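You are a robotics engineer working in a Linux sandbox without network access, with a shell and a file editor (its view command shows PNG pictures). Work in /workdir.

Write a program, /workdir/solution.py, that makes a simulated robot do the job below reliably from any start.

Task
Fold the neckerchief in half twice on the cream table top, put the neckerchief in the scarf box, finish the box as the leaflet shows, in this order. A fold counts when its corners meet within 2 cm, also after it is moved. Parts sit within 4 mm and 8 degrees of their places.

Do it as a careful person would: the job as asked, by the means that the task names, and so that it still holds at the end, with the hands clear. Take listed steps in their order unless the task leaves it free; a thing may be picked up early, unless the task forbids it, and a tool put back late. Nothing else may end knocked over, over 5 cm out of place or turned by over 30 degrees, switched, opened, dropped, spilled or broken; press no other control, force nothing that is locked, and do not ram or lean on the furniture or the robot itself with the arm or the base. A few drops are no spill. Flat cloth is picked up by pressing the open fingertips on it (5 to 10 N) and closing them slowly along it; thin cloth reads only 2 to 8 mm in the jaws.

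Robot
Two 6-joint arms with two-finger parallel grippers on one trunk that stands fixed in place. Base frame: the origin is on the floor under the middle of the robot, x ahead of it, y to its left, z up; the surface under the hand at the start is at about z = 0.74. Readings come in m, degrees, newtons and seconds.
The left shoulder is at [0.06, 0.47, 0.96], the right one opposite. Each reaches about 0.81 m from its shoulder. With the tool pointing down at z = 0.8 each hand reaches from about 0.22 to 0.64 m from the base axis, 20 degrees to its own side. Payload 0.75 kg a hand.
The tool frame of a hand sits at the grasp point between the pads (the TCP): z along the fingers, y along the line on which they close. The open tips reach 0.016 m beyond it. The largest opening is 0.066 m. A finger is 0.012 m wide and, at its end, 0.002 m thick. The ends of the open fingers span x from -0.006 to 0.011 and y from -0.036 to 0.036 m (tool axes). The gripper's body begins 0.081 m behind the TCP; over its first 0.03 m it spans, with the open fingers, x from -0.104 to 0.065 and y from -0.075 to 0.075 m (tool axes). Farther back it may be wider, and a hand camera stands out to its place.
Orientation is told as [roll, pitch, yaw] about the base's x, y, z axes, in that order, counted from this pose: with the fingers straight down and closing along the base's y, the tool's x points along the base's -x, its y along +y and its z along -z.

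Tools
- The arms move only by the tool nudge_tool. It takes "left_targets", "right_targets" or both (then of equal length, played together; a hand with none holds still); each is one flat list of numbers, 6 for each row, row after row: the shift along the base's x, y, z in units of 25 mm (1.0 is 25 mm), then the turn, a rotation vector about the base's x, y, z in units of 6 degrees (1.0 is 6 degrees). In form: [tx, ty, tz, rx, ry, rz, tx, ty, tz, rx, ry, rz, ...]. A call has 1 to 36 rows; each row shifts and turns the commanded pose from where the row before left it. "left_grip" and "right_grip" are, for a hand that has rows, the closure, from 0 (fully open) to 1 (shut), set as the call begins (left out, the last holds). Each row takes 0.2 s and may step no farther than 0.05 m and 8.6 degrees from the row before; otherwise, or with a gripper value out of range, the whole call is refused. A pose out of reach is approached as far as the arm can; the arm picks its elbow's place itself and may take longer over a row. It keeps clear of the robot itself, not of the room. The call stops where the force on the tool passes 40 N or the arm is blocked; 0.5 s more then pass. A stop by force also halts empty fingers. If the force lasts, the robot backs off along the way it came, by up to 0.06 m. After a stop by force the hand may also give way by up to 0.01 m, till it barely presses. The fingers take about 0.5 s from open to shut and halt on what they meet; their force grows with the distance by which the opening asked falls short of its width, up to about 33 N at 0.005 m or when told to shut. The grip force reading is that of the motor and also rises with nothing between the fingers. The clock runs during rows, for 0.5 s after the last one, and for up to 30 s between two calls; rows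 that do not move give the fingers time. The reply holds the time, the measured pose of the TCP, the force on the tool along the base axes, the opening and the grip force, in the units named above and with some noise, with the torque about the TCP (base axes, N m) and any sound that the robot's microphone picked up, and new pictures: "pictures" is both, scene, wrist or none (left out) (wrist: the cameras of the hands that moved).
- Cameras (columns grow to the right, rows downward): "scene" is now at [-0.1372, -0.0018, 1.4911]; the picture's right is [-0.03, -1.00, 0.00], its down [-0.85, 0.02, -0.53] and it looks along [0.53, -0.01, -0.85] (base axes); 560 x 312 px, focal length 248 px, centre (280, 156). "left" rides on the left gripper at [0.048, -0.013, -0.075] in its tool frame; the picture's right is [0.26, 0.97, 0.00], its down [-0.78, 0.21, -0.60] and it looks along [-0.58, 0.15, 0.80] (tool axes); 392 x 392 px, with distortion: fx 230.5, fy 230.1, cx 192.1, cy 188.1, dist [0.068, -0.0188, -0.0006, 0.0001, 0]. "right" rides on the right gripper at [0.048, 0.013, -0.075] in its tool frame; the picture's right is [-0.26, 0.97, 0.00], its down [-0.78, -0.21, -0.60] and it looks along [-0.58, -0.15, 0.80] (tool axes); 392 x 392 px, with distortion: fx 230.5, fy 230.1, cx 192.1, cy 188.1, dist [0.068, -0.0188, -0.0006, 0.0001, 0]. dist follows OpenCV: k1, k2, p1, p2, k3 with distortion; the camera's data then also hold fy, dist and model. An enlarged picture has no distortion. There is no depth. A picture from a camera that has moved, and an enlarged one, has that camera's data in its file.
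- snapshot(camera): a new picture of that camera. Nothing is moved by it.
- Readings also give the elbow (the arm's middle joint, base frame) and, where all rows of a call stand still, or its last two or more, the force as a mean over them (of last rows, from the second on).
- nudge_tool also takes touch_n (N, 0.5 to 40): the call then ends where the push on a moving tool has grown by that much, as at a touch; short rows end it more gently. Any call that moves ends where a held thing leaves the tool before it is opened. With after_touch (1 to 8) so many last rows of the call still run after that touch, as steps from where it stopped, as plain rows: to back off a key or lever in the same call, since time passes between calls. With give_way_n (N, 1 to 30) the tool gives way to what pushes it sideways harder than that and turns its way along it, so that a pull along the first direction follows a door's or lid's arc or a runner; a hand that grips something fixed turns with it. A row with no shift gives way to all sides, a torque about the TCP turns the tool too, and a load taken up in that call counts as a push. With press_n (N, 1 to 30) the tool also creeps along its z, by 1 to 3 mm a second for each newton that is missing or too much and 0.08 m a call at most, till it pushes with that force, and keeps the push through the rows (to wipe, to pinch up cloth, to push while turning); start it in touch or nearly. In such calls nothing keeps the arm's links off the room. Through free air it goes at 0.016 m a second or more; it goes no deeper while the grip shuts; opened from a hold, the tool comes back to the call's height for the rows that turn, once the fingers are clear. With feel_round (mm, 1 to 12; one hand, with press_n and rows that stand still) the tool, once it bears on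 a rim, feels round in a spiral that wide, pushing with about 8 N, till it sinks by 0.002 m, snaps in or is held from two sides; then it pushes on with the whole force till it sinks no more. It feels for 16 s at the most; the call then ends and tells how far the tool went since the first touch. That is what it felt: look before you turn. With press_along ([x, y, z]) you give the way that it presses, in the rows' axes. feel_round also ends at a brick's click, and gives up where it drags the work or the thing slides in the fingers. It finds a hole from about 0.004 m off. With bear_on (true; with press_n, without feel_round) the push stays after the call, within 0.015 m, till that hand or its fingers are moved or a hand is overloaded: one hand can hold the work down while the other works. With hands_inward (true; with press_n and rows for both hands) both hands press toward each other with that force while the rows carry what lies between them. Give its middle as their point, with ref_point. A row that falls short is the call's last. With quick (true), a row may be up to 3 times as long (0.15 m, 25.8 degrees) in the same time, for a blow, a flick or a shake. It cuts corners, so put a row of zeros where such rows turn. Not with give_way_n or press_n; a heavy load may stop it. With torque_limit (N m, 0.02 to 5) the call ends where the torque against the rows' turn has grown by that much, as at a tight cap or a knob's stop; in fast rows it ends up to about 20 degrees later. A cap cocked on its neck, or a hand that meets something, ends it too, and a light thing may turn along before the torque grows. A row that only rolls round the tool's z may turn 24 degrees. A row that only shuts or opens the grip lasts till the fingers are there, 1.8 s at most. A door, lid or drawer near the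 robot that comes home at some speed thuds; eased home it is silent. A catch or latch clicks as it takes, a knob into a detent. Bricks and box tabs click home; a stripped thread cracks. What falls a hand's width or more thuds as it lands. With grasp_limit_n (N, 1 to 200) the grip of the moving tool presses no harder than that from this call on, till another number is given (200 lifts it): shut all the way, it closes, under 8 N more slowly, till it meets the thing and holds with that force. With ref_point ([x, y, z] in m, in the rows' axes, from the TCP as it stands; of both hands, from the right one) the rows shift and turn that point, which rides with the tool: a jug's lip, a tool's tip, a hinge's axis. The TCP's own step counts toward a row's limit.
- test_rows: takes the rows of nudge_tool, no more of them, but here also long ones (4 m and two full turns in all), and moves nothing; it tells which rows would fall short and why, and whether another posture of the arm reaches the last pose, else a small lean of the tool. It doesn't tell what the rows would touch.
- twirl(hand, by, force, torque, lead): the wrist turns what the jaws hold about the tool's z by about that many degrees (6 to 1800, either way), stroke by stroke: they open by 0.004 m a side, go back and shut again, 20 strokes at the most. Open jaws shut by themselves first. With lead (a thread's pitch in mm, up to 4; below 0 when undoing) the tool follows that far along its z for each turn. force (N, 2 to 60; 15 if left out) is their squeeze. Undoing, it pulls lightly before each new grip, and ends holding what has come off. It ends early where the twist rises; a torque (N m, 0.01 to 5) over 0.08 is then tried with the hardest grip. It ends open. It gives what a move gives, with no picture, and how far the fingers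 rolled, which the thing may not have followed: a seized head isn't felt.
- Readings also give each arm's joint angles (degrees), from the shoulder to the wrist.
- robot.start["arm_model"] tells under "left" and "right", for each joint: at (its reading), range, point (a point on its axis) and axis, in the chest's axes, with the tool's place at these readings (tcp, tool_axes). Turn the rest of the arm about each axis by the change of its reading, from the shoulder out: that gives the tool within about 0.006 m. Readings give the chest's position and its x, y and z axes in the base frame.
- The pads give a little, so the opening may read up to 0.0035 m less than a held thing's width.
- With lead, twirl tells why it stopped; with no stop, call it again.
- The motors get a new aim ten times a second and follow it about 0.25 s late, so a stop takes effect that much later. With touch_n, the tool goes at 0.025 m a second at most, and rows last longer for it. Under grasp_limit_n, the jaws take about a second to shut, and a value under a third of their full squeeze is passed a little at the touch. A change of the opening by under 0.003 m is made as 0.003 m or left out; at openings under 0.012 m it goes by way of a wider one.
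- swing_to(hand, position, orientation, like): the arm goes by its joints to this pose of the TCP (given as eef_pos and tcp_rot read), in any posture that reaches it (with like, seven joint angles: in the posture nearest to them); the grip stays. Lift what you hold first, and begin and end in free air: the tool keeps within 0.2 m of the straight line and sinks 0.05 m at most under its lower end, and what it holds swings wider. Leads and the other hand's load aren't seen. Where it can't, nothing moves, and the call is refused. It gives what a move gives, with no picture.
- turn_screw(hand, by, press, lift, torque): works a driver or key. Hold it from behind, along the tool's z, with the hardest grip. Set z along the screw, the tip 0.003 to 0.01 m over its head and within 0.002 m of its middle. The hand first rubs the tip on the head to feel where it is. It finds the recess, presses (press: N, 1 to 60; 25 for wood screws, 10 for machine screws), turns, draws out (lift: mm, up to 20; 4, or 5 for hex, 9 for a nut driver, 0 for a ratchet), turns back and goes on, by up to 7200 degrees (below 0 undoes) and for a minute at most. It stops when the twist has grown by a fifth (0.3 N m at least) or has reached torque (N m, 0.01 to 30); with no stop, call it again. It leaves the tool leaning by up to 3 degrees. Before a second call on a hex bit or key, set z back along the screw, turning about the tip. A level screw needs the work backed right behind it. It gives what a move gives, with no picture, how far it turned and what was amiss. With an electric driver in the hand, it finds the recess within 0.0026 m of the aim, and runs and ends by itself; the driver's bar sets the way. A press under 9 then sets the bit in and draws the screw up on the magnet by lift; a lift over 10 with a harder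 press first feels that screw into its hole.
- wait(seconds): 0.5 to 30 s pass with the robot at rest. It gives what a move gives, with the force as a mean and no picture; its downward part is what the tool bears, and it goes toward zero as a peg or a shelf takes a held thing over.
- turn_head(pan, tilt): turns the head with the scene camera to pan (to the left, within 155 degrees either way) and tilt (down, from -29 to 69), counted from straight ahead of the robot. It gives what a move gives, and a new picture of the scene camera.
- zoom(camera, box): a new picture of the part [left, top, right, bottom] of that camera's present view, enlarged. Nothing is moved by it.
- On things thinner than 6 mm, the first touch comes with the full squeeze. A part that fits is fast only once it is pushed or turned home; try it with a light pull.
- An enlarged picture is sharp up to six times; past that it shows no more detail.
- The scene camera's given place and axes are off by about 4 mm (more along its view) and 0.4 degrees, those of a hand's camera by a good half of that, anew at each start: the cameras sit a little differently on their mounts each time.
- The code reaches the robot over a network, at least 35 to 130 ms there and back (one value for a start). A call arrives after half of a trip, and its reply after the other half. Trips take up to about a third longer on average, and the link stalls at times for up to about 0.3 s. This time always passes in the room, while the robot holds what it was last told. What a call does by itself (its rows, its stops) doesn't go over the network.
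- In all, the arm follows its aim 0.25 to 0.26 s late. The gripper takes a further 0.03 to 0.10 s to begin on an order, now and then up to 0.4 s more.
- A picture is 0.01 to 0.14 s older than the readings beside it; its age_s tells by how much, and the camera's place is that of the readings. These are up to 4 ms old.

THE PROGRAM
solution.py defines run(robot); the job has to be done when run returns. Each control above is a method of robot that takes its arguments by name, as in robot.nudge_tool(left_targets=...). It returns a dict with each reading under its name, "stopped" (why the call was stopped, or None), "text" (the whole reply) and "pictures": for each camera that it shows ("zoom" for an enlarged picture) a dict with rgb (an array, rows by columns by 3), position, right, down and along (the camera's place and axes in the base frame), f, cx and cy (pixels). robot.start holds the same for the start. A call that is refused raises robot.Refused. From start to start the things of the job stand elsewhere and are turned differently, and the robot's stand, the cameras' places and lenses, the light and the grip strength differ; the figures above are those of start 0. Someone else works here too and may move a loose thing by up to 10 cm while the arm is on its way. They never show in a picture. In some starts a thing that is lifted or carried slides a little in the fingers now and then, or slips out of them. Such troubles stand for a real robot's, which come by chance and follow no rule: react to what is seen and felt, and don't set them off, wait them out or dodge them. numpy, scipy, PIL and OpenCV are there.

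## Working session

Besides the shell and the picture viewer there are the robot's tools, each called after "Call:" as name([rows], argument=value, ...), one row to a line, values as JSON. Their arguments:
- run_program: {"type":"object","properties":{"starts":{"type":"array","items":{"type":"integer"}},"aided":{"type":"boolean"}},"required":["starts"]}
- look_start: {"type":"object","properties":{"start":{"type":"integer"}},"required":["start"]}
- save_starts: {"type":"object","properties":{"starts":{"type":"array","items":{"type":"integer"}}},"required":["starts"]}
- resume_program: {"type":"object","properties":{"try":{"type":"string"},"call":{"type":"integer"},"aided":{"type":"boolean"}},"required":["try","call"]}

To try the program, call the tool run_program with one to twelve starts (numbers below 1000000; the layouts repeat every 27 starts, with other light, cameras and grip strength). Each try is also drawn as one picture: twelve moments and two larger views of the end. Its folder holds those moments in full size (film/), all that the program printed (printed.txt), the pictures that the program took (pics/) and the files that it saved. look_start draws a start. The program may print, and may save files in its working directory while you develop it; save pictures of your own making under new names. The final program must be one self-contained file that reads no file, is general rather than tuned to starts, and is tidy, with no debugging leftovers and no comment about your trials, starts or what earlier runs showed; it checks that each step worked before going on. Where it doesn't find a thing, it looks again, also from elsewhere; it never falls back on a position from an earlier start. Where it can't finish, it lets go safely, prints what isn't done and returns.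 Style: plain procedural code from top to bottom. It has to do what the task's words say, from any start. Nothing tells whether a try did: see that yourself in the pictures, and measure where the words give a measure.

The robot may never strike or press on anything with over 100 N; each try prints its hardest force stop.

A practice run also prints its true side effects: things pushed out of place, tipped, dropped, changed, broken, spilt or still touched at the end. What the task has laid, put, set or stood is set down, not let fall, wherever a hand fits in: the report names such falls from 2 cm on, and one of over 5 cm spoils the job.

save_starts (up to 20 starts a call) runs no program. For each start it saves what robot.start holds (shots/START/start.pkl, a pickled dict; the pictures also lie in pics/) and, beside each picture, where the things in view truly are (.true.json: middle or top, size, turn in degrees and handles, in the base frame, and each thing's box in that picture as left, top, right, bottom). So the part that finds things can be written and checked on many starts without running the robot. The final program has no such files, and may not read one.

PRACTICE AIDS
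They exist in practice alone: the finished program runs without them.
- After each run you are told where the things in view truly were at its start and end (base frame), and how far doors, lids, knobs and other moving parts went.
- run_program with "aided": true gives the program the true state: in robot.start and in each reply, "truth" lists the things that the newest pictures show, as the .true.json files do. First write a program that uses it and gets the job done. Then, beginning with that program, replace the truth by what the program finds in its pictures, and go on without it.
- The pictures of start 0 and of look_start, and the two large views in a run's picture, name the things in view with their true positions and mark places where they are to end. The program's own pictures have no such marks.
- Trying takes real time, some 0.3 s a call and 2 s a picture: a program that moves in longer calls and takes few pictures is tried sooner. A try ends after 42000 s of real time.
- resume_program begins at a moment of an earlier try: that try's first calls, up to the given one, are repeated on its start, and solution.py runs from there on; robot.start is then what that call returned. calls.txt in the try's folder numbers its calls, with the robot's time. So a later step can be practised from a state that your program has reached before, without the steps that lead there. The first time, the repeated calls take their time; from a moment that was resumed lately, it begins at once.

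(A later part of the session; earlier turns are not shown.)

```bash
cd /workdir; cat dev/p1_core.py dev/p2_calib.py
```

```text
"""Folds the neckerchief twice, packs it and five small gifts into the scarf box, and puts the lid on.

All lengths are in metres in the base frame and all angles in degrees, joint angles (radians) apart.
"""
import cv2
import numpy as np
from scipy.ndimage import map_coordinates
from scipy.optimize import least_squares
from scipy.spatial import ConvexHull
from scipy.spatial.transform import Rotation

HANDS = ("left", "right")
SIDE = {"left": 1, "right": -1}
OTHER = {"left": "right", "right": "left"}
JOINTS = [0, 1, 3, 4, 5, 6]                 # the third of the seven readings is no joint
UP = np.array([0.0, 0.0, 1.0])
FINGERS_DOWN = np.diag([-1.0, 1.0, -1.0])
TIP = 0.016                                 # fingertips beyond the TCP
JAWS = 0.066                                # widest opening

W = {}                                      # the robot, its last reply and all that has been measured


class Trouble(Exception):
    """A step that cannot be finished."""


# ---------------------------------------------------------------- geometry

def unit(v):
    v = np.asarray(v, float)
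    return v / max(np.linalg.norm(v), 1e-12)


def dist(a, b):
    return float(np.linalg.norm(np.asarray(a, float) - np.asarray(b, float)))


def wrap(angle, period=360.0):
    return (angle + period / 2) % period - period / 2


def heading(angle):
    return np.array([np.cos(np.radians(angle)), np.sin(np.radians(angle))])


def bearing(v):
    return float(np.degrees(np.arctan2(v[1], v[0])))


def turn(rotvec):
    return cv2.Rodrigues(np.asarray(rotvec, float))[0]


def turn_of(matrix):
    return Rotation.from_matrix(matrix).as_rotvec()


def frame(position, rotation=None):
    T = np.eye(4)
    T[:3, 3] = position
    if rotation is not None:
        T[:3, :3] = rotation
    return T


def apply(T, points):
    return np.asarray(points, float) @ T[:3, :3].T + T[:3, 3]


def shifted(T, by):
    return frame(T[:3, 3] + by, T[:3, :3])


def above(xy, height):
    """The point that lies `height` over the table at xy."""
    return np.array([xy[0], xy[1], W["table"] + height])


def flat_frame(place, height=0.0):
    """The frame of a thing that lies level at place = (x, y, yaw)."""
    return frame(above(place, height), turn(UP * np.radians(place[2])))


def tool_pose(point, yaw, lean=0.0, toward=None, depth=TIP):
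    """The TCP pose that has the point `depth` along the fingers at `point`.

    The jaws close across the direction `yaw`; the fingers lean by `lean` toward the direction `toward`.
    """
    axis = np.append(heading((yaw if toward is None else toward) - 90), 0)
    R = turn(axis * np.radians(lean)) @ turn(UP * np.radians(yaw)) @ FINGERS_DOWN
    return frame(np.asarray(point, float) - depth * R[:, 2], R)


def between(A, B, t):
    R = turn(t * turn_of(B[:3, :3] @ A[:3, :3].T)) @ A[:3, :3]
    return frame(A[:3, 3] * (1 - t) + B[:3, 3] * t, R)


def gap(A, B):
    """The distance and the angle between two poses."""
    return dist(A[:3, 3], B[:3, 3]), float(np.degrees(np.linalg.norm(turn_of(B[:3, :3] @ A[:3, :3].T))))


# ---------------------------------------------------------------- the arms

def load_arms(start):
    chest = np.array(start["chest position"])
    for hand in HANDS:
        model = start["arm_model"][hand]
        W[hand] = {
            "at": np.radians(model["at"])[JOINTS],
            "range": np.radians(model["range"])[JOINTS],
            "axes": np.array([unit(model["axis"][j]) for j in JOINTS]),
            "points": np.array(model["point"])[JOINTS] + chest,
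            "tool": frame(model["tcp"] + chest, Rotation.from_matrix(np.array(model["tool_axes"]).T).as_matrix()),
            "offsets": np.zeros(6),         # true joint angles minus their readings
            "base": np.eye(4),              # true place of the whole arm, from its given one
            "mount": np.eye(4),             # true place of the hand's camera, from its given one
        }


def chain(hand, q):
    """The tool pose at the joint angles q, with each joint's axis and a point on it."""
    arm, T, axes, points = W[hand], np.eye(4), [], []
    for axis, point, angle in zip(arm["axes"], arm["points"], q - arm["at"]):
        axes.append(T[:3, :3] @ axis)
        points.append(apply(T, point))
        R = turn(axis * angle)
        T = T @ frame(point - R @ point, R)
    return T @ arm["tool"], np.array(axes), np.array(points)


def shoulder(hand):
    return W[hand]["points"][1]


def outward(hand, point):
    """The direction from the hand's shoulder to a point."""
    return bearing(np.asarray(point)[:2] - shoulder(hand)[:2])


def solve_arm(hand, goal, seed=None, margin=3.0):
    """True joint angles, elbow up, that give the pose; None if the arm cannot take it."""
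    goal = np.linalg.inv(W[hand]["base"]) @ goal
    if seed is None:
        waist = np.radians(outward(hand, goal[:3, 3] - 0.2 * goal[:3, 2])) * W[hand]["axes"][0][2]
        q = np.array([waist, 0.3, 1.4, 0.0, 1.2, 0.0])
        T, axes, _ = chain(hand, q)
        x = turn(np.cross(goal[:3, 2], T[:3, 2])) @ goal[:3, 0]
        q[5] = np.arctan2(np.cross(T[:3, 0], x) @ axes[5], T[:3, 0] @ x)
    else:
        q = np.array(seed)
    for _ in range(40):
        T, axes, points = chain(hand, q)
        error = np.r_[goal[:3, 3] - T[:3, 3], 0.2 * turn_of(goal[:3, :3] @ T[:3, :3].T)]
        if np.linalg.norm(error) < 2e-5:
            break
        J = np.vstack([np.cross(axes, T[:3, 3] - points).T, 0.2 * axes.T])
        step = np.linalg.solve(J.T @ J + 1e-5 * np.eye(6), J.T @ error)
        q += step * min(1.0, 0.3 / np.abs(step).max())
    else:
        return None
    if seed is None:
        q[5] = wrap(q[5], 2 * np.pi)
    low, high = W[hand]["range"].T
    room = np.radians(margin)
    if (q < low + room).any() or (q > high - room).any():
        return None
    if q[2] < np.radians(20) + room or q[2] > np.radians(155) or q[4] < np.radians(12) or abs(q[3]) > np.radians(100):
        return None                         # stretched, folded up, or close to a wrist flip
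    return q


def reaches(hand, *poses, margin=3.0):
    """Whether the arm can pass through these poses, one after the other."""
    q = None
    for T in poses:
        q = solve_arm(hand, T, q, margin)
        if q is None:
            return False
    return True


def read_joints(hand, reply=None):
    return np.radians((reply or W["reply"])[hand + "_joint angles"])[JOINTS]


def read_pose(hand, reply=None):
    reply = reply or W["reply"]
    R = Rotation.from_euler("xyz", reply[hand + "_tcp_rot"], degrees=True).as_matrix()
    return frame(reply[hand + "_eef_pos"], R @ FINGERS_DOWN)


def correction(hand, q, errors):
    """What takes a pose as read at the joint readings q to the true one."""
    return errors["base"] @ chain(hand, q + errors["offsets"])[0] @ np.linalg.inv(chain(hand, q)[0])


def pose(hand):
    """The true pose of the TCP."""
    return correction(hand, read_joints(hand), W[hand]) @ read_pose(hand)


def tips(hand):
    return apply(pose(hand), [0, 0, TIP])


def opening(hand):
    return W["reply"][hand + "_grip_width"]


# ---------------------------------------------------------------- moving

def nudge(rows, grips=None, **options):
    """One call of nudge_tool. rows: for each hand (n, 6) steps in metres and radians; grips: openings."""
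    scale = np.array([1 / 0.025] * 3 + [np.degrees(1) / 6] * 3)
    for hand, steps in rows.items():
        options[hand + "_targets"] = (np.asarray(steps, float) * scale).ravel().tolist()
    for hand, width in (grips or {}).items():
        options[hand + "_grip"] = float(np.clip(1 - width / JAWS, 0, 1))
    W["reply"] = W["robot"].nudge_tool(**options)
    return W["reply"]


def still(hands, count=1, grips=None, **options):
    return nudge({hand: np.zeros((count, 6)) for hand in hands}, grips, **options)


def play(postures, rest=0, grips=None, **options):
    """Takes the arms through true joint angles, one set a row, and then rests for some rows."""
    rows = {}
    for hand, path in postures.items():
        poses = [chain(hand, q - W[hand]["offsets"])[0] for q in path]
        poses.insert(0, chain(hand, read_joints(hand))[0])
        poses[0][:3, 3] = read_pose(hand)[:3, 3]
        rows[hand] = [np.r_[B[:3, 3] - A[:3, 3], turn_of(B[:3, :3] @ A[:3, :3].T)] for A, B in zip(poses, poses[1:])]
        rows[hand] += [np.zeros(6)] * rest
    count = len(next(iter(rows.values())))
    calls = -(-count // 36)
    for k, part in enumerate(np.array_split(np.arange(count), calls)):
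        chosen = {key: value for key, value in options.items() if key != "pictures" or k == calls - 1}
        reply = nudge({hand: [steps[i] for i in part] for hand, steps in rows.items()}, grips, **chosen)
        if reply["stopped"]:
            break
    return reply


def posture(hand):
    return read_joints(hand) + W[hand]["offsets"]


def glide(paths, step=0.03, **options):
    """Moves each hand along straight lines through its list of poses; the hands keep time."""
    now = {hand: pose(hand) for hand in paths}
    postures = {hand: [posture(hand)] for hand in paths}
    for goals in zip(*paths.values()):
        gaps = [gap(now[hand], goal) for hand, goal in zip(paths, goals)]
        count = int(np.ceil(max(max(d / step, a / 7.0, 0.01) for d, a in gaps)))
        for hand, goal in zip(paths, goals):
            for i in range(1, count + 1):
                q = solve_arm(hand, between(now[hand], goal, i / count), postures[hand][-1], margin=-3.0)
                if q is None:
                    raise Trouble(f"the {hand} arm cannot follow its path")
                postures[hand].append(q)
            now[hand] = goal
    return play({hand: path[1:] for hand, path in postures.items()}, **options)


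def swing(goals, step=0.04, **options):
    """Moves the hands by their joints to these poses, never lower on the way than at the lower end."""
    ends = {}
    for hand, goal in goals.items():
        ends[hand] = solve_arm(hand, goal, margin=0.0)
        if ends[hand] is None:
            raise Trouble(f"the {hand} arm cannot reach {np.round(goal[:3, 3], 2)}")
    t = np.linspace(0, 1, 25)[:, None]
    count = 1
    for hand, end in ends.items():
        poses = [chain(hand, q)[0] for q in posture(hand) * (1 - t) + end * t]
        pace = max(max(d / step, a / 7.5) for d, a in map(gap, poses, poses[1:]))
        count = max(count, int(np.ceil(pace * 24)))
    postures = {}
    for hand, end in ends.items():
        t = np.linspace(0, 1, count + 1)[1:, None]
        floor = min(pose(hand)[2, 3], goals[hand][2, 3])
        postures[hand] = []
        for q in posture(hand) * (1 - t) + end * t:
            T = W[hand]["base"] @ chain(hand, q)[0]
            raised = solve_arm(hand, shifted(T, UP * (floor - T[2, 3])), q, -3.0) if T[2, 3] < floor else None
            postures[hand].append(q if raised is None else raised)
    return play(postures, **options)


def settle(goals, within=0.002, tries=3, **options):
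    """Corrects what sag and friction have left between the hands and their goals."""
    for _ in range(tries):
        off = [hand for hand in goals if gap(pose(hand), goals[hand])[0] > within]
        if not off:
            break
        glide({hand: [goals[hand]] for hand in off}, step=0.01, rest=1, **options)


def rest_pose(hand):
    return tool_pose(shoulder(hand) + [0.24, 0.2 * SIDE[hand], 0.06], 0)


def park(*hands, **options):
    """Takes the hands up and out to the sides, where they hide nothing from the head camera."""
    hands = [hand for hand in hands if gap(pose(hand), rest_pose(hand))[0] > 0.03]
    low = {hand: [shifted(pose(hand), UP * (W["table"] + 0.13 - tips(hand)[2]))]
           for hand in hands if tips(hand)[2] < W["table"] + 0.11}
    low = {hand: path for hand, path in low.items() if reaches(hand, pose(hand), *path, margin=-3.0)}
    if low:
        glide(low)
    if hands:
        swing({hand: rest_pose(hand) for hand in hands}, **options)


# ---------------------------------------------------------------- the cameras

def given_frame(picture):
    axes = np.stack([picture["right"], picture["down"], picture["along"]], 1)
    return frame(picture["position"], Rotation.from_matrix(axes).as_matrix())


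def view_of(picture, camera):
    """A picture together with the true place of its camera."""
    view = {"rgb": picture["rgb"], "camera": camera, "given": given_frame(picture), "dist": picture.get("dist"),
            "f": np.array([picture["f"], picture.get("fy", picture["f"])]),
            "centre": np.array([picture["cx"], picture["cy"]])}
    if camera != "scene":
        view["q"] = read_joints(camera)
        view["tool"] = pose(camera)
        view["opening"] = opening(camera)
    view["T"] = camera_frame(view, W[camera])
    return view


def camera_frame(view, errors):
    T = view["given"] @ errors["mount"]
    return T if view["camera"] == "scene" else correction(view["camera"], view["q"], errors) @ T


def distort(view, xy):
    if view["dist"] is None:
        return xy
    k1, k2, p1, p2, k3 = view["dist"]
    x, y = xy[..., 0], xy[..., 1]
    r = np.minimum(x * x + y * y, 2.5)
    gain = 1 + k1 * r + k2 * r ** 2 + k3 * r ** 3
    return np.stack([x * gain + 2 * p1 * x * y + p2 * (r + 2 * x * x),
                     y * gain + p1 * (r + 2 * y * y) + 2 * p2 * x * y], -1)


def project(view, points, T=None):
    """Pixel coordinates of points; the middle of the first pixel is (0.5, 0.5)."""
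    T = view["T"] if T is None else T
    local = (np.asarray(points, float) - T[:3, 3]) @ T[:3, :3]
    return distort(view, local[..., :2] / np.maximum(local[..., 2:], 1e-3)) * view["f"] + view["centre"]


def rays(view, pixels):
    seen = (np.asarray(pixels, float) - view["centre"]) / view["f"]
    xy = seen.copy()
    for _ in range(6):
        xy += seen - distort(view, xy)
    return np.concatenate([xy, np.ones_like(xy[..., :1])], -1) @ view["T"][:3, :3].T


def on_level(view, pixels, height):
    """Where the rays through these pixels pass at `height` over the table."""
    way, eye = rays(view, pixels), view["T"][:3, 3]
    return eye + way * ((W["table"] + height - eye[2]) / np.minimum(way[..., 2:], -1e-3))


def sample(image, pixels):
    return map_coordinates(image, [pixels[..., 1] - 0.5, pixels[..., 0] - 0.5], order=1, mode="nearest")


def in_picture(view, pixels, border=1):
    rows, columns = view["rgb"].shape[:2]
    return ((pixels > border) & (pixels < np.array([columns, rows]) - border)).all(-1)


def look():
    W["overview"] = view_of(W["robot"].snapshot(camera="scene")["pictures"]["scene"], "scene")
    return W["overview"]


def look_at(points, border=0.02):
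    """An enlarged picture from the head camera that shows these points and a border round them."""
    wide = W["overview"]
    points = np.atleast_2d(points)
    pixels = project(wide, np.vstack([points + d for d in np.vstack([np.eye(3), -np.eye(3)]) * border]))
    size = np.array(wide["rgb"].shape[1::-1])
    half = size / 2 * np.clip((np.ptp(pixels, axis=0) / size).max(), 1 / 6, 0.9)
    middle = np.clip((pixels.min(0) + pixels.max(0)) / 2, half, size - half)
    box = np.round(np.r_[middle - half, middle + half]).astype(int).tolist()
    return view_of(W["robot"].zoom(camera="scene", box=box)["pictures"]["zoom"], "scene")


def hand_view(hand):
    """The picture that came with the last reply, or a new one."""
    pictures = W["reply"]["pictures"]
    return view_of((pictures if hand in pictures else W["robot"].snapshot(camera=hand)["pictures"])[hand], hand)


def plan_of(view, low, high, height, cell):
    """The picture redrawn from above at `height` over the table: rows go with x, columns with y."""
    x, y = np.meshgrid(np.arange(low[0], high[0], cell), np.arange(low[1], high[1], cell), indexing="ij")
    pixels = project(view, np.stack([x, y, np.full_like(x, W["table"] + height)], -1))
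    where = (pixels - 0.5).astype(np.float32)
    return cv2.remap(view["rgb"], where[..., 0], where[..., 1], cv2.INTER_LINEAR), in_picture(view, pixels)


def learn_tint(view):
    """Notes the colour of the cream table top in this camera: colours are told relative to it."""
    rgb, seen = plan_of(view, (0.25, -0.6), (0.7, 0.6), 0.0, 0.005)
    colours = rgb[seen].astype(float)
    light = colours[:, 1] > 0.7 * np.percentile(colours[:, 1], 90)
    W[view["camera"]]["tint"] = np.median(colours[light], 0)


def colour(view, rgb=None, blur=0.8):
    """Redness, blueness and lightness (logarithms; the table top has zero of each)."""
    rgb = cv2.GaussianBlur((view["rgb"] if rgb is None else rgb).astype(np.float32), (0, 0), blur)
    tint = W[view["camera"]]["tint"]
    r, g, b = np.moveaxis(np.log(rgb / tint + 0.04), -1, 0) - np.log(1.04)
    return r - g, b - g, np.maximum(np.maximum(r, g), b)


def navy(view, rgb=None):
    red, blue, light = colour(view, rgb)
    return (blue - red > 0.4) & (red < 0.05) & (blue > 0.25) & (light < -0.1)


# ---------------------------------------------------------------- box and lid, and calibration on them

def block(length, width, low, high):
    return np.array([[x * length / 2, y * width / 2, z] for z in (low, high)
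                     for x, y in ((1, 1), (-1, 1), (-1, -1), (1, -1))])


BOX_HIGH, LID_HIGH = 0.040, 0.022
SHAPES = {"box": block(0.308, 0.248, 0.0, BOX_HIGH), "lid": block(0.318, 0.258, 0.0, LID_HIGH)}


def find_carton(name, view):
    """The rough place (x, y, yaw of the long side) of the box or the lid, or None."""
    half, cell, low = SHAPES[name][0, :2], 0.005, np.array([0.0, -1.0])
    rgb, seen = plan_of(view, low, (0.95, 1.0), SHAPES[name][-1, 2], cell)
    dark = navy(view, rgb) if name == "lid" else np.clip(-colour(view, rgb, 0.5)[2] - 0.2, 0, 1)
    dark = np.where(seen, dark, 0.3).astype(np.float32)
    grid = np.stack(np.mgrid[-48:49, -48:49], -1) * cell
    best = (0.45, None)
    for yaw in range(-90, 90, 3):
        out = (abs(grid @ np.array([heading(yaw), heading(yaw + 90)]).T) - half).max(-1)
        around = (out > 0.012) & (out < 0.025) if name == "lid" else (out > 0.02) & (out < 0.03)
        parts = ([(out < -0.003, 1.0), (around, -1.0)] if name == "lid" else
                 [((out > -0.008) & (out < 0.002), 1.0), (out < -0.03, -1.0), (around, -0.3)])
        pattern = sum(weight * part / part.sum() for part, weight in parts).astype(np.float32)
        score = cv2.filter2D(dark, -1, pattern)
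        at = np.unravel_index(score.argmax(), score.shape)
        if score[at] > best[0]:
            best = score[at], np.r_[low + np.array(at) * cell, yaw]
    return best[1]


def outline_edges(view, corners, reach, T=None):
    """Points where the picture steps from navy to light, sought within `reach` pixels of a block's outline.

    Each row: the edge's two corners, the share of the way between them, the pixel and the outward normal.
    """
    T = view["T"] if T is None else T
    if "edges" not in view:
        red, blue, _ = colour(view)
        view["edges"] = blue - red, view["rgb"] @ np.array([0.6, 0.4, 0.0]) / W[view["camera"]]["tint"][1]
    blueness, lightness = view["edges"]
    local = (corners - T[:3, 3]) @ T[:3, :3]
    hull = ConvexHull(local[:, :2] / np.maximum(local[:, 2:], 1e-3), qhull_options="QJ").vertices
    share, along = np.linspace(0.04, 0.96, 24)[:, None], np.arange(-reach - 3, reach + 3.01, 0.5)
    found = []
    for a, b in zip(hull, np.roll(hull, -1)):
        if dist(corners[a], corners[b]) < 0.1:
            continue
        points = corners[a] * (1 - share) + corners[b] * share
        pixels = project(view, points, T)
        tangent = project(view, points + 1e-3 * (corners[b] - corners[a]), T) - pixels
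        normal = tangent[:, ::-1] * [1, -1] / np.maximum(np.linalg.norm(tangent, axis=1, keepdims=True), 1e-9)
        lines = pixels[:, None] + normal[:, None] * along[:, None]
        blue, light, inside = sample(blueness, lines), sample(lightness, lines), in_picture(view, lines)
        fits = (light[:, :-12] < 0.6 * light[:, 12:]) & (abs(blue[:, 12:]) < 0.25) & (light[:, 12:] > 0.4)
        if view["camera"] != "scene":       # the black fingers are no carton
            fits &= blue[:, :-12] > 0.3
        rise = (light[:, 7:-5] - light[:, 5:-7]) * (fits & inside[:, :-12] & inside[:, 12:])
        for i in np.flatnonzero(rise.max(1) > 0.06):
            j = rise[i].argmax() + 6
            profile = light[i, j - 5:j + 6]
            profile = np.clip((profile - profile[0]) / max(profile[-1] - profile[0], 0.05), -0.3, 1.3)
            edge = along[j + 5] - (profile[1:] + profile[:-1]).sum() / 4
            found.append([a, b, share[i, 0], *(pixels[i] + normal[i] * edge), *normal[i]])
    return np.array(found).reshape(-1, 7)


def edge_misses(view, corners, edges, T=None):
    points = corners[edges[:, 0].astype(int)] * (1 - edges[:, 2:3]) + corners[edges[:, 1].astype(int)] * edges[:, 2:3]
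    return ((project(view, points, T) - edges[:, 3:5]) * edges[:, 5:]).sum(1)


def carton_corners(name, place, table=None):
    return apply(flat_frame(place, 0.0 if table is None else table - W["table"]), SHAPES[name])


def locate_carton(name):
    """The exact place of the box or the lid on the table, from the head camera; None if it isn't seen."""
    place = find_carton(name, look())
    if place is None:
        return None, None
    view = look_at(carton_corners(name, place), 0.04)
    for reach in (25, 12, 5, 3):
        edges = outline_edges(view, carton_corners(name, place), reach)
        if len(edges) < 30:
            return None, None
        place = least_squares(lambda p: edge_misses(view, carton_corners(name, p), edges), place,
                              loss="soft_l1", f_scale=reach / 8, x_scale=[1e-3, 1e-3, 0.3]).x
    return place, view


def nudged(T, x):
    return T @ frame(x[3:], turn(x[:3]))


def match_outline(view, corners):
    """Edge points of a block in a hand's picture whose camera place is only roughly known."""
    x, spread = np.zeros(6), np.array([0.05] * 3 + [0.01] * 3)
    for reach in (35, 25, 15, 8, 4, 3):
        edges = outline_edges(view, corners, reach, nudged(view["T"], x))
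        if len(edges) < 20:
            return None
        x = least_squares(lambda x: np.r_[edge_misses(view, corners, edges, nudged(view["T"], x)),
                                          x / spread * reach / 8], x, loss="soft_l1", f_scale=reach / 10).x
    return edges if np.median(abs(edge_misses(view, corners, edges, nudged(view["T"], x)))) < 0.4 else None


def aimed_pose(hand, target, yaw, lean, distance):
    """A pose whose camera, from that distance, has the target in the part of its picture that the fingers leave free."""
    R = tool_pose(np.zeros(3), yaw, lean)[:3, :3]
    sight = R @ unit([-0.35, 0.09 * SIDE[hand], 0.98])
    return frame(target - distance * sight - R @ [0.048, -0.013 * SIDE[hand], -0.075], R)


def survey_poses(hand, target):
    """Eight unlike postures from which the hand's camera sees the target."""
    poses = []
    for yaw, lean in ((-100, 15), (-70, -15), (-35, 15), (0, -10), (20, 20), (45, -20), (75, 25), (100, -10)):
        for distance, less in ((0.36, 0), (0.32, 0), (0.36, 10), (0.32, 10), (0.36, -10), (0.3, 20), (0.3, -20)):
            T = aimed_pose(hand, target, yaw * SIDE[hand], lean - less, distance)
            x, y, z = T[:3, 3]
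            if 0.16 < x < 0.55 and y * SIDE[hand] > 0.1 and z > W["table"] + 0.16 and reaches(hand, T):
                poses.append(T)
                break
    return poses


def adjust(views):
    """Fits the joint offsets, the cameras' mounts, the table's height and both cartons' places to the views."""
    arm = [0.015, 0.01, 0.015, 0.04, 0.04, 0.06] + [0.004] * 3 + [0.002] * 3 + [0.002, 0.002, 1e-6] + [0.005] * 3
    spread = np.r_[arm * 2, [0.007] * 3 + [0.005] * 3, [0.02, 0.02, 3.0] * 2, 0.005]
    start = np.r_[np.zeros(42), W["box"], W["lid"], W["table"]]

    def unpack(z):
        x = start + z * spread
        errors = {"scene": {"mount": nudged(np.eye(4), x[36:42])}}
        for hand, part in zip(HANDS, (x[:18], x[18:36])):
            errors[hand] = {"offsets": part[:6], "mount": nudged(np.eye(4), part[6:12]),
                            "base": nudged(frame(shoulder(hand)), part[12:]) @ frame(-shoulder(hand))}
        return errors, {"box": x[42:45], "lid": x[45:48]}, x[48]

    def misses(z):
        errors, places, table = unpack(z)
        corners = {name: carton_corners(name, place, table) for name, place in places.items()}
        return np.concatenate([edge_misses(view, corners[name], edges, camera_frame(view, errors[view["camera"]]))
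                               for view, name, edges in views] + [0.6 * z])

    z = np.zeros(len(start))
    for reach in (4, 3, None):
        z = least_squares(misses, z, loss="soft_l1", f_scale=0.5, max_nfev=15).x
        errors, places, table = unpack(z)
        if reach:
            views = [(view, name, outline_edges(view, carton_corners(name, places[name], table), reach,
                                                camera_frame(view, errors[view["camera"]])))
                     for view, name in {(id(view), name): (view, name) for view, _, _ in views for name in places}.values()]
    for camera, found in errors.items():
        W[camera].update(found)
    W.update(places, table=table)
    return float(np.median(abs(misses(z)))), sum(len(edges) for _, _, edges in views)


def lay_out():
    W["middle"] = W["box"][1] + 0.385
    free = carton_corners("box", W["box"])[:, 1].max() + 0.23, carton_corners("lid", W["lid"])[:, 1].min() - 0.23
    W["cloth middle"] = float(np.clip(0.0, *free) if free[0] < free[1] else np.mean(free))
    W["cloth high"] = 0.05


def calibrate():
    """Looks at the box and the lid with all three cameras, and from that finds how the readings are off."""
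    target = {"left": "lid", "right": "box"}
    for attempt in range(4):
        park(*HANDS)
        head = W["robot"].turn_head(pan=(0, 0, 6, -6)[attempt], tilt=(44, 48, 50, 50)[attempt])
        learn_tint(view_of(head["pictures"]["scene"], "scene"))
        views = []
        for name in SHAPES:
            place, view = locate_carton(name)
            if place is not None:
                W[name] = place
                views.append((view, name, outline_edges(view, carton_corners(name, place), 6)))
        if len(views) < 2:
            continue
        tours = {hand: survey_poses(hand, above(W[target[hand]], 0.02)) for hand in HANDS}
        seen = {hand: 0 for hand in HANDS}
        for k in range(max(map(len, tours.values()))):
            goals = {hand: tour[k] for hand, tour in tours.items() if k < len(tour)}
            swing(goals, rest=3, pictures="wrist", grips={hand: JAWS for hand in goals})
            for hand in goals:
                view, name = hand_view(hand), target[hand]
                if k == 0:
                    learn_tint(view)
                edges = match_outline(view, carton_corners(name, W[name]))
                if edges is not None:
                    views.append((view, name, edges))
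                    seen[hand] += 1
        park(*HANDS)
        again = {name: locate_carton(name)[0] for name in SHAPES}
        if any(place is None or dist(place[:2], W[name][:2]) > 0.002 for name, place in again.items()):
            continue
        if min(seen.values()) < 5:
            continue
        miss, count = adjust(views)
        note("calibrated", seen, miss, count)
        if miss < 0.4 and count > 500:
            lay_out()
            look()
            return
    raise Trouble("the box and the lid were not seen clearly")
```

```bash
cd /workdir; cat dev/p6_print.py dev/p7_cloth.py dev/p8_dev.py dev/x_util.py dev/m_x.py dev/build.py
```

```text
# ---------------------------------------------------------------- reading the neckerchief's print

CLOTH = 0.39                                # length of a side
LYING = 0.002                               # height of the cloth's upper face on the table
CELL = 0.002


def ink_of_print(u, v):
    """The print at the distances u and v from two edges: 1 is white, 0 red and -1 blue."""
    inside = np.minimum(np.minimum(u, CLOTH - u), np.minimum(v, CLOTH - v))
    i, j = np.round((u - CLOTH / 2) / 0.03), np.round((v - CLOTH / 2) / 0.03)
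    off = abs(u - CLOTH / 2 - 0.03 * i) + abs(v - CLOTH / 2 - 0.03 * j)
    dots = np.where((i + j) % 2, off < 0.008, 0.6 * (off < 0.0035)) * (inside > 0.06)
    return dots + (abs(inside - 0.0172) < 0.0033) - 1.0 * (abs(inside - 0.0455) < 0.0055)


def soft_print(blur):
    """The blurred print, one cell a millimetre."""
    if ("print", blur) not in W:
        u, v = (np.mgrid[:round(CLOTH * 1000), :round(CLOTH * 1000)] + 0.5) / 1000
        W["print", blur] = cv2.GaussianBlur(ink_of_print(u, v).astype(np.float32), (0, 0), blur * 1000)
    return W["print", blur]


def cloth_plan(view, low, high, height=LYING, cell=CELL):
    """The inks that a picture shows between two corners of the table, redrawn from above."""
    fine, seen = plan_of(view, low, np.asarray(high) + 1e-6, height, cell / 2)
    red, blue, light = colour(view, fine, 0.5)
    if view["camera"] != "scene":           # the black fingers hide what is behind them
        seen &= cv2.dilate(((light < -1.1) & (red < 0.3) & (blue < 0.3)).astype(np.uint8), np.ones((5, 5))) == 0
    ink = np.clip((0.8 - red) / 0.6, 0, 1) * np.clip((0.28 - blue) / 0.08, -1, 1)
    rows, columns = np.array(ink.shape) // 2 * 2
    ink, red, seen = (cv2.resize(part[:rows, :columns].astype(np.float32), (columns // 2, rows // 2), interpolation=cv2.INTER_AREA)
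                      for part in (ink * seen, cloth_red(view, fine) & seen, seen))
    return {"ink": ink, "red": red > 0.5, "seen": seen > 0.9, "low": np.asarray(low) + cell / 4, "cell": cell}


def print_misses(plan, sheet, uv, blur):
    """How the plan differs from the print at the cloth points uv, laid out by sheet = (corner, way of u, way of v)."""
    if blur not in plan:
        plan[blur] = [cv2.GaussianBlur(plan[part].astype(np.float32), (0, 0), blur / plan["cell"]) for part in ("ink", "seen")]
    ink, seen = (map_coordinates(part, ((on_sheet(sheet, uv) - plan["low"]) / plan["cell"]).T, order=1) for part in plan[blur])
    due = map_coordinates(soft_print(blur + 0.0003), uv.T * 1000 - 0.5, order=1, mode="nearest")
    return (ink - seen * due) / max(np.linalg.norm(seen * due), 1e-3) + (seen.mean() < 0.4) / np.sqrt(len(uv))


def on_sheet(sheet, uv):
    return sheet[0] + np.asarray(uv, float) @ sheet[1:]


def patch(u_range, v_range):
    return np.mgrid[u_range[0]:u_range[1]:0.0025, v_range[0]:v_range[1]:0.0025].reshape(2, -1).T


def fit_print(plan, sheet, uv, blurs=(0.003, 0.0015)):
    """Shifts, turns and shears the sheet till its print matches the plan at uv; gives it with what is left over."""
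    middle = uv.mean(0)

    def laid(x):
        ways = np.array([heading(x[2]) * x[4], heading(x[3]) * x[5]])
        return np.vstack([x[:2] - middle @ ways, ways])
    x = np.r_[on_sheet(sheet, middle), bearing(sheet[1]), bearing(sheet[2]), 1.0, 1.0]
    for blur in blurs:
        x = least_squares(lambda x: np.r_[print_misses(plan, laid(x), uv, blur), 2.0 * (x[4:] - 1)], x,
                          x_scale=[1e-3, 1e-3, 1.0, 1.0, 0.02, 0.02], max_nfev=12).x
    return laid(x), float((print_misses(plan, laid(x), uv, blurs[-1]) ** 2).sum())


CORNER_PATCH = patch((0.006, 0.085), (0.006, 0.085))


def find_corners(plan, limit=0.5):
    """The cloth's corners that lie flat and in sight, clearest first: (sheet, how badly the print matches)."""
    ink = cv2.GaussianBlur(plan["ink"], (0, 0), 0.002 / plan["cell"])
    reach = int(0.1 / plan["cell"])
    grid = np.stack(np.mgrid[-reach:reach + 1, -reach:reach + 1], -1) * plan["cell"]
    halves = {1: [], -1: []}
    for angle in range(0, 360, 6):
        for side, misses in halves.items():
            u, v = grid @ heading(angle), grid @ heading(angle + 90 * side)
            used = ((v > 0.005) & (v < np.minimum(u, 0.062)) & (u < 0.085)).astype(np.float32)
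            due = used * map_coordinates(soft_print(0.0023), [u * 1000, v * 1000], order=1, mode="nearest")
            misses.append(1 + (cv2.filter2D(ink * ink, -1, used) - 2 * cv2.filter2D(ink, -1, due)) / (due ** 2).sum())
    first, second = np.array(halves[1]), np.array(halves[-1])
    both = np.array([first + np.roll(second, -k, 0) + 0.02 * abs(k - 15) for k in range(12, 19)])
    best = both.min((0, 1)) / 2
    fits = []
    while best.min() < limit + 0.25 and len(fits) < 8:
        i, j = np.unravel_index(best.argmin(), best.shape)
        k, angle = np.unravel_index(both[:, :, i, j].argmin(), both.shape[:2])
        sheet = np.array([plan["low"] + plan["cell"] * np.array([i, j]), heading(6 * angle), heading(6 * (angle + 12 + k))])
        fits.append(fit_print(plan, sheet, CORNER_PATCH))
        cv2.circle(best, (int(j), int(i)), int(0.035 / plan["cell"]), 9.0, -1)
    corners = []
    for sheet, miss in sorted(fits, key=lambda fit: fit[1]):
        if miss < limit and abs(sheet[1] @ sheet[2]) < 0.42 and all(dist(sheet[0], other[0]) > 0.025 for other, _ in corners):
            corners.append((sheet, miss))
    return corners


def cloth_middle():
    """The y on which the cloth is spread: between box and lid, and as nearly ahead of the robot as can be."""
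    return W["cloth middle"]


def see_cloth():
    """The plan of the table's middle, from the head camera."""
    low, high = np.array([0.2, cloth_middle() - 0.3]), np.array([0.68, cloth_middle() + 0.3])
    view = look_at([above((x, y), 0.0) for x in (low[0] + 0.02, high[0]) for y in (low[1], high[1])], 0.0)
    plan = cloth_plan(view, low, high)
    plan["view"] = view  # DEV
    return plan


def cloth_outline(plan):
    """The outline of the largest piece of cloth in the plan, as cells and as a filled mask."""
    filled = np.zeros(plan["red"].shape, np.uint8)
    closed = cv2.morphologyEx(plan["red"].astype(np.uint8), cv2.MORPH_CLOSE, np.ones((5, 5)))
    outlines = cv2.findContours(closed, cv2.RETR_EXTERNAL, cv2.CHAIN_APPROX_NONE)[0]
    if not outlines or max(map(cv2.contourArea, outlines)) * plan["cell"] ** 2 < 0.002:
        raise Trouble("the neckerchief is not in sight")
    outline = max(outlines, key=cv2.contourArea)
    return outline[:, 0, ::-1], cv2.drawContours(filled, [outline], -1, 1, -1)


def edge_spots(plan, way):
    """Places where the white stripe runs along the cloth's outline, farthest in this way first: (xy, way of the stripe)."""
    filled = cloth_outline(plan)[1]
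    depth = cv2.distanceTransform(filled, cv2.DIST_L2, 5) * plan["cell"]
    cells = np.argwhere((depth > 0.011) & (depth < 0.021))
    white = np.maximum(plan["ink"], 0) * (depth > 0.004)
    steps = np.linspace(-0.022, 0.022, 12)[:, None] / plan["cell"]
    ways = COMPASS[:18]
    lines = [np.moveaxis(cells[:, None] + steps * along, -1, 0) for along in ways]
    stripe = np.array([map_coordinates(white, line, order=1).mean(1) for line in lines])
    on_cloth = np.array([np.minimum(map_coordinates(depth, line, order=1).min(1) / 0.006, 1) for line in lines])
    scores = 0.05 * np.minimum(stripe / 0.6, 1) + 0.03 * on_cloth + cells @ way * plan["cell"]
    spots = []
    for k in np.argsort(-scores.max(0)):
        xy = plan["low"] + cells[k] * plan["cell"]
        if len(spots) < 8 and all(dist(xy, other) > 0.03 for other, _ in spots):
            spots.append((xy, ways[scores[:, k].argmax()]))
    return spots


# ---------------------------------------------------------------- holding the cloth

CLOTH_SQUEEZE = 7
PINCH_SPAN = 0.045
CORNER_HOLD = np.array([0.031, 0.015])      # along the edge on which the jaws close, and in from it


def holds_cloth(*hands):
    return all(opening(hand) > 0.0012 for hand in hands)


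def pinch_choice(hand, xy, way, wish=None):
    """(cost, yaw, lean) of the easiest pinch at xy that closes along `way`; the cost is infinite if there is none."""
    best = (np.inf, 0.0, 0.0)
    out = outward(hand, xy)
    for yaw in (out + wrap(bearing(way) + side - out) for side in (90, -90)):
        ahead = 1 if abs(yaw - out) < 90 else -1
        for lean in np.array([0, 6, 12, -8, 18, 24, -16, 30, 36]) * ahead:
            T = tool_pose(above(xy, 0.0), yaw, lean)
            if clearance(gripper_points(T, PINCH_SPAN), np.array([PLATE])) > 0.012 and reaches(hand, T, shifted(T, UP * 0.08)):
                best = min(best, (abs(lean) / 15 + abs(yaw - (out if wish is None else wish)) / 90, yaw, lean))
                break
    return best


def hover(spots):
    """Brings the open hands over their spots (xy, yaw, lean) and has their cameras look."""
    goals = {hand: tool_pose(above(xy, 0.075), yaw, lean) for hand, (xy, yaw, lean) in spots.items()}
    swing(goals, grips={hand: JAWS for hand in spots}, rest=2, pictures="wrist")


def close_look(hand, sheet, uv):
    """The sheet fitted anew round uv in the hand's picture, or None if the print is no longer there."""
    middle = on_sheet(sheet, uv.mean(0))
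    view = hand_view(hand)
    plan = cloth_plan(view, middle - 0.1, middle + 0.1, cell=0.001)
    seen, miss = fit_print(plan, sheet, uv, (0.005, 0.003, 0.0015))
    note("close look", hand, (on_sheet(seen, uv.mean(0)) - middle) * 1000, "%.2f" % miss)
    dump("close_" + hand, (view, sheet, seen, uv))
    return seen if miss < 0.6 and dist(on_sheet(seen, uv.mean(0)), middle) < 0.015 else None


def pinch(spots, high=0.0):
    """Presses the open fingertips on the cloth at each spot (xy, yaw, lean), shuts them slowly and lifts a little."""
    goals = {hand: tool_pose(above(xy, 0.003 + high), yaw, lean) for hand, (xy, yaw, lean) in spots.items()}
    near = {hand: shifted(T, UP * 0.018) for hand, T in goals.items()}
    glide({hand: [T] for hand, T in near.items()}, step=0.02, rest=1, grips={hand: PINCH_SPAN for hand in spots})
    settle(near, 0.0015)
    note("near", [(tips(hand) - above(spots[hand][0], 0)) * 1000 for hand in spots])
    glide({hand: [T] for hand, T in goals.items()}, step=0.008)
    note("down", [(tips(hand) - above(spots[hand][0], 0)) * 1000 for hand in spots])
    still(spots, 8, press_n=7)
    note("pressed", [(tips(hand) - above(spots[hand][0], 0)) * 1000 for hand in spots])
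    level = {hand: np.r_[0, 0, 0, np.cross(UP, pose(hand)[:3, 1]) * pose(hand)[2, 1]] for hand in spots}
    nudge({hand: [row] + [np.zeros(6)] * 3 for hand, row in level.items()}, press_n=7)
    still(spots, 10, {hand: 0 for hand in spots}, press_n=7, grasp_limit_n=CLOTH_SQUEEZE)
    note("pinched", [(hand, (tips(hand) - above(spots[hand][0], 0)) * 1000, opening(hand)) for hand in spots])
    lift(spots, 0.05)
    note("lifted", [opening(hand) for hand in spots])
    for hand, (_, yaw, _) in spots.items():
        W[hand]["yaw"] = yaw
    return holds_cloth(*spots)


def leaning_poses(hand, points):
    """Tool poses for (x, y, height, yaw) of the fingertips, leaning outward as far as the reach asks for."""
    leans = [0]
    for *xy, height, yaw in points:
        out = outward(hand, xy)             # the motors' aim lies above and beyond the sagging hand
        poses = ((lean, tool_pose(above(xy, height), yaw, lean, out)) for lean in range(max(leans[-1] - 8, 0), 110, 4))
        leans.append(next((lean for lean, T in poses if reaches(hand, T, shifted(T, np.r_[0.012 * heading(out), 0.025]), margin=5)), None))
        if leans[-1] is None:
            raise Trouble(f"the {hand} arm cannot carry the cloth to {np.round([*xy, height], 2)}")
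    leans, steps = np.array(leans[1:]), np.arange(len(points))
    leans = (leans - 6 * abs(steps[:, None] - steps)).max(1)
    leans = np.convolve(np.pad(leans, 1, "edge"), [0.25, 0.5, 0.25], "valid")
    return [tool_pose(above(xy, height), yaw, lean, outward(hand, xy)) for (*xy, height, yaw), lean in zip(points, leans)]


def haul(paths, pace=0.03, **options):
    """Takes the fingertips through (x, y, height, yaw); tells whether the cloth is still in them."""
    points = {hand: [np.r_[tips(hand) - UP * W["table"], W[hand]["yaw"]]] for hand in paths}
    for goals in zip(*paths.values()):
        count = int(max(max(dist(points[hand][-1][:3], goal[:3]) / pace, abs(points[hand][-1][3] - goal[3]) / 6)
                        for hand, goal in zip(paths, goals))) + 1
        for hand, goal in zip(paths, goals):
            points[hand] += list(np.linspace(points[hand][-1], goal, count + 1)[1:])
    for hand, way in points.items():        # the wrist does not roll all the way round
        for point in way[1:]:
            point[3] = np.clip(point[3], outward(hand, point) - 160, outward(hand, point) + 160)
    glide({hand: leaning_poses(hand, way[1:]) for hand, way in points.items()}, step=0.046, **options)
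    for hand, way in points.items():
        W[hand]["yaw"] = way[-1][3]
    return holds_cloth(*paths)


def haul_both(path, half, yaws, **options):
    """Takes both hands, `half` to either side of the cloth's middle line, through (x, height)."""
    return haul({hand: [(x, cloth_middle() + SIDE[hand] * half, height, yaws[hand]) for x, height in path] for hand in HANDS},
                **options)


def let_go(*hands):
    """Lowers what the hands hold of the cloth, opens them and lifts them off."""
    high = [hand for hand in hands if holds_cloth(hand) and opening(hand) < 0.02 and tips(hand)[2] > W["table"] + 0.05]
    if high:
        haul({hand: [(*tips(hand)[:2], 0.04 + BOX_HIGH * (clearance([above(tips(hand), 0)], blocks_but("cloth")) < 0.04),
                      W[hand]["yaw"])] for hand in high})
    still(hands, 3, {hand: 0.035 for hand in hands})
    glide({hand: [shifted(pose(hand), -0.07 * pose(hand)[:3, 2])] for hand in hands}, step=0.015)


# ---------------------------------------------------------------- spreading the cloth

def flipped(sheet):
    return sheet[[0, 2, 1]]


def corner_grip(hand, plan, sheet):
    """The pinch (xy, yaw, lean) at a flat corner, along whichever edge suits the hand better, and the sheet along that edge."""
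    choices = []
    for way in (sheet, flipped(sheet)):
        cost, yaw, lean = pinch_choice(hand, on_sheet(way, CORNER_HOLD), way[1])
        choices.append((cost + 4 * (print_misses(plan, way, patch((0.006, 0.065), (0.006, 0.03)), 0.002) ** 2).sum(), yaw, lean, way))
    cost, yaw, lean, way = min(choices, key=lambda choice: choice[0])
    return (on_sheet(way, CORNER_HOLD), yaw, lean) if cost < np.inf else None, way


def edge_grips(hand, plan, way):
    """Pinches (xy, yaw, lean) that the hand can make on the cloth's edge, farthest in this way first."""
    spots = [(xy, *pinch_choice(hand, xy, along)) for xy, along in edge_spots(plan, way)]
    return [(xy, yaw, lean) for xy, cost, yaw, lean in spots if cost < 2.8]


def take_tip(hand, way):
    """Pinches the corner that trails the hanging cloth in this way. Gives where it lay, or None."""
    for attempt in range(3):
        park(hand)
        plan = see_cloth()
        outline = plan["low"] + cloth_outline(plan)[0] * plan["cell"]
        last = (outline @ way).max()
        corners = [sheet for sheet, _ in find_corners(plan, 0.42) if sheet[0] @ way > last - 0.04]
        spot, sheet = corner_grip(hand, plan, corners[0]) if corners and attempt == 0 else (None, None)
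        if spot is not None:
            hover({hand: spot})
            sheet = close_look(hand, sheet, CORNER_PATCH)
            spot = spot if sheet is None else (on_sheet(sheet, CORNER_HOLD), *spot[1:])
        else:
            spots = [spot for spot in edge_grips(hand, plan, way) if spot[0] @ way > last - 0.08]
            if not spots:
                return None
            spot = spots[attempt // 2 % len(spots)]
            hover({hand: spot})
        dump("tip", (plan["view"], corners, spot))
        note("tip", hand, len(corners), spot)
        if pinch({hand: spot}):
            return spot[0]
    return None


def hang_by_two_corners(attempt):
    """From any heap: gets a corner into each hand, two that are neighbours. Gives the hands' yaws, or None.

    Hung from a point of its edge, the cloth ends in a corner; hung from that point and that corner, in the next one.
    """
    y = cloth_middle()
    spots = edge_grips("left", see_cloth(), heading(125))
    if not spots:
        return None
    hover({"left": spots[attempt % len(spots)]})
    if not pinch({"left": spots[attempt % len(spots)]}, 0.005):
        return None
    end = np.array([0.62, y + 0.25])
    if not haul({"left": [(*tips("left")[:2], 0.3, W["left"]["yaw"]), (0.27, -0.06, 0.55, -66)]}, rest=4):
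        return None
    if not haul({"left": [(0.3, -0.035, 0.53, -60), (*end, 0.08, -25)]}, rest=1):
        return None
    way = unit([0.27, -0.06] - end)
    tip = take_tip("right", way)
    if tip is None:
        return None
    mark("PC")
    half = 0.47 * (dist(end, tip) + 0.02)
    yaws = {"left": -45, "right": W["right"]["yaw"] + 90 - bearing(-way)}
    if not haul_both([(0.42, 0.2), (0.24, 0.42)], half, yaws, rest=4) or not haul_both([(0.28, 0.35), (0.58, 0.08)], half, yaws):
        return None
    let_go("left")
    if take_tip("left", heading(180)) is None or not holds_cloth("right"):
        return None
    return {"left": W["left"]["yaw"] - 45, "right": yaws["right"]}


def lay_away(yaws):
    """Lets the cloth hang from two corners and lays it out away from the robot."""
    haul_both([(0.4, 0.2), (0.2, 0.43)], 0.15, yaws, rest=4)
    mark("hang1")
    haul_both([(0.21, 0.39), (0.29, 0.35), (0.63, 0.035)], 0.15, yaws, rest=1)


# ======== development only
import pickle, base64, zlib, time
np.set_printoptions(precision=3, suppress=True, linewidth=200)
LOG = open("log.txt", "w")
CALLS = [0]
def note(*a):
    print("%.0f #%d" % (W["reply"]["time_s"], CALLS[0]), *a, file=LOG, flush=True)
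class Tap:
    def __init__(self, robot): self._r = robot; self.start = robot.start; self.Refused = robot.Refused
    def __getattr__(self, name):
        def call(**kw):
            r = getattr(self._r, name)(**kw); CALLS[0] += 1
            if r.get("truth"):
                for t in r["truth"]: TRUTH[t["name"] + ("" if "centre" in t else " top")] = t
            if r.get("stopped") and "as much as was asked" not in r["stopped"] or "short" in r["text"]:
                note("!!", name, r.get("stopped"), [l for l in r["text"].split("\n") if "short" in l])
            for l in r["text"].split("\n"):
                if "sound" in l or "hear" in l: note("~~", l)
            return r
        return call
TRUTH = {}
def mark(name):
    pickle.dump(({k: v for k, v in W.items() if k != "robot" and isinstance(k, str)}, CALLS[0]), open("mark_%s.pkl" % name, "wb"))
    note("MARK", name, CALLS[0])
def dump(name, obj):
    pickle.dump((obj, {k: v for k, v in W.items() if k != "robot" and isinstance(k, str)}, dict(TRUTH)), open("%03d_%s.pkl" % (CALLS[0], name), "wb"))
def begin(robot):
    if STATE:
        state, n = pickle.loads(zlib.decompress(base64.b64decode(STATE)))
        W.update(state); W["robot"] = Tap(robot); CALLS[0] = n
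        if "left_eef_pos" in robot.start: W["reply"] = robot.start
        return False
    W.update(robot=Tap(robot), reply=robot.start, table=0.74, scene={"mount": np.eye(4)})
    load_arms(robot.start)
    return True
def oc(tag=''):
    look()
    if 'neckerchief' not in TRUTH: return None
    t=TRUTH['neckerchief']; note(tag,np.array(t['own_corners']).ravel(),t['lies_open']); return np.array(t['own_corners'])
def st(tag,h):
    r=W['reply']; note(tag,tips(h),r[h+'_ft_force'],r[h+'_grip_width'],r[h+'_gripper_force'])
def zone(V, c=(.42, 0), b=.25): V.append(look_at([above(c, 0)], b))
def brief(tag,h,t0):
    r=W['reply']
    note(tag,'dt %.1f'%(r['time_s']-t0),'z %.4f'%tips(h)[2],'tilt %.1f %.1f'%tuple(np.degrees(pose(h)[2,[1,0]])),'fz',r[h+'_ft_force'][2],'w',r[h+'_grip_width'],'F',r[h+'_gripper_force'])
def crop(v): return {'rgb':cv2.resize(v['rgb'][10:290,56:336],(312,312))}
def guarded(f):
    def run(robot):
        V=[]; begin(robot)
        try: f(V)
        except Exception as e:
            import traceback; note('EXC',traceback.format_exc()[-700:])
        dump('x',V)
    return run
def run(robot):
    V=[]
    try:
        if begin(robot): calibrate(); mark('cal')
        lay_out(); note('middle',W['middle'],cloth_middle())
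        clear_the_table(); mark('clear')
        for attempt in range(3):
            park(*HANDS)
            yaws=hang_by_two_corners(attempt); oc('corners')
            if yaws: lay_away(yaws); let_go(*HANDS); park(*HANDS); oc('pass1'); V.append(see_cloth()['view']); mark('pass1'); break
            let_go(*HANDS)
    except Exception as e:
        import traceback; note('EXC',traceback.format_exc()[-700:])
    dump('x',V)
"""build.py main_file [mark.pkl] : concatenates dev/p*.py + main into solution.py"""
import sys,glob,zlib,base64,pickle
parts=sorted(glob.glob('/workdir/dev/p[1-7]*.py'))+['/workdir/dev/p8_dev.py']
src=''.join(open(p).read() for p in parts)
st=None
if len(sys.argv)>2:
    b=open(sys.argv[2],'rb').read(); s,n=pickle.loads(b); print('resume at call',n)
    st=base64.b64encode(zlib.compress(b)).decode()
src+="STATE = %r\n"%st+open("/workdir/dev/x_util.py").read()+open(sys.argv[1]).read()
compile(src,'solution.py','exec')
open('/workdir/solution.py','w').write(src)
```

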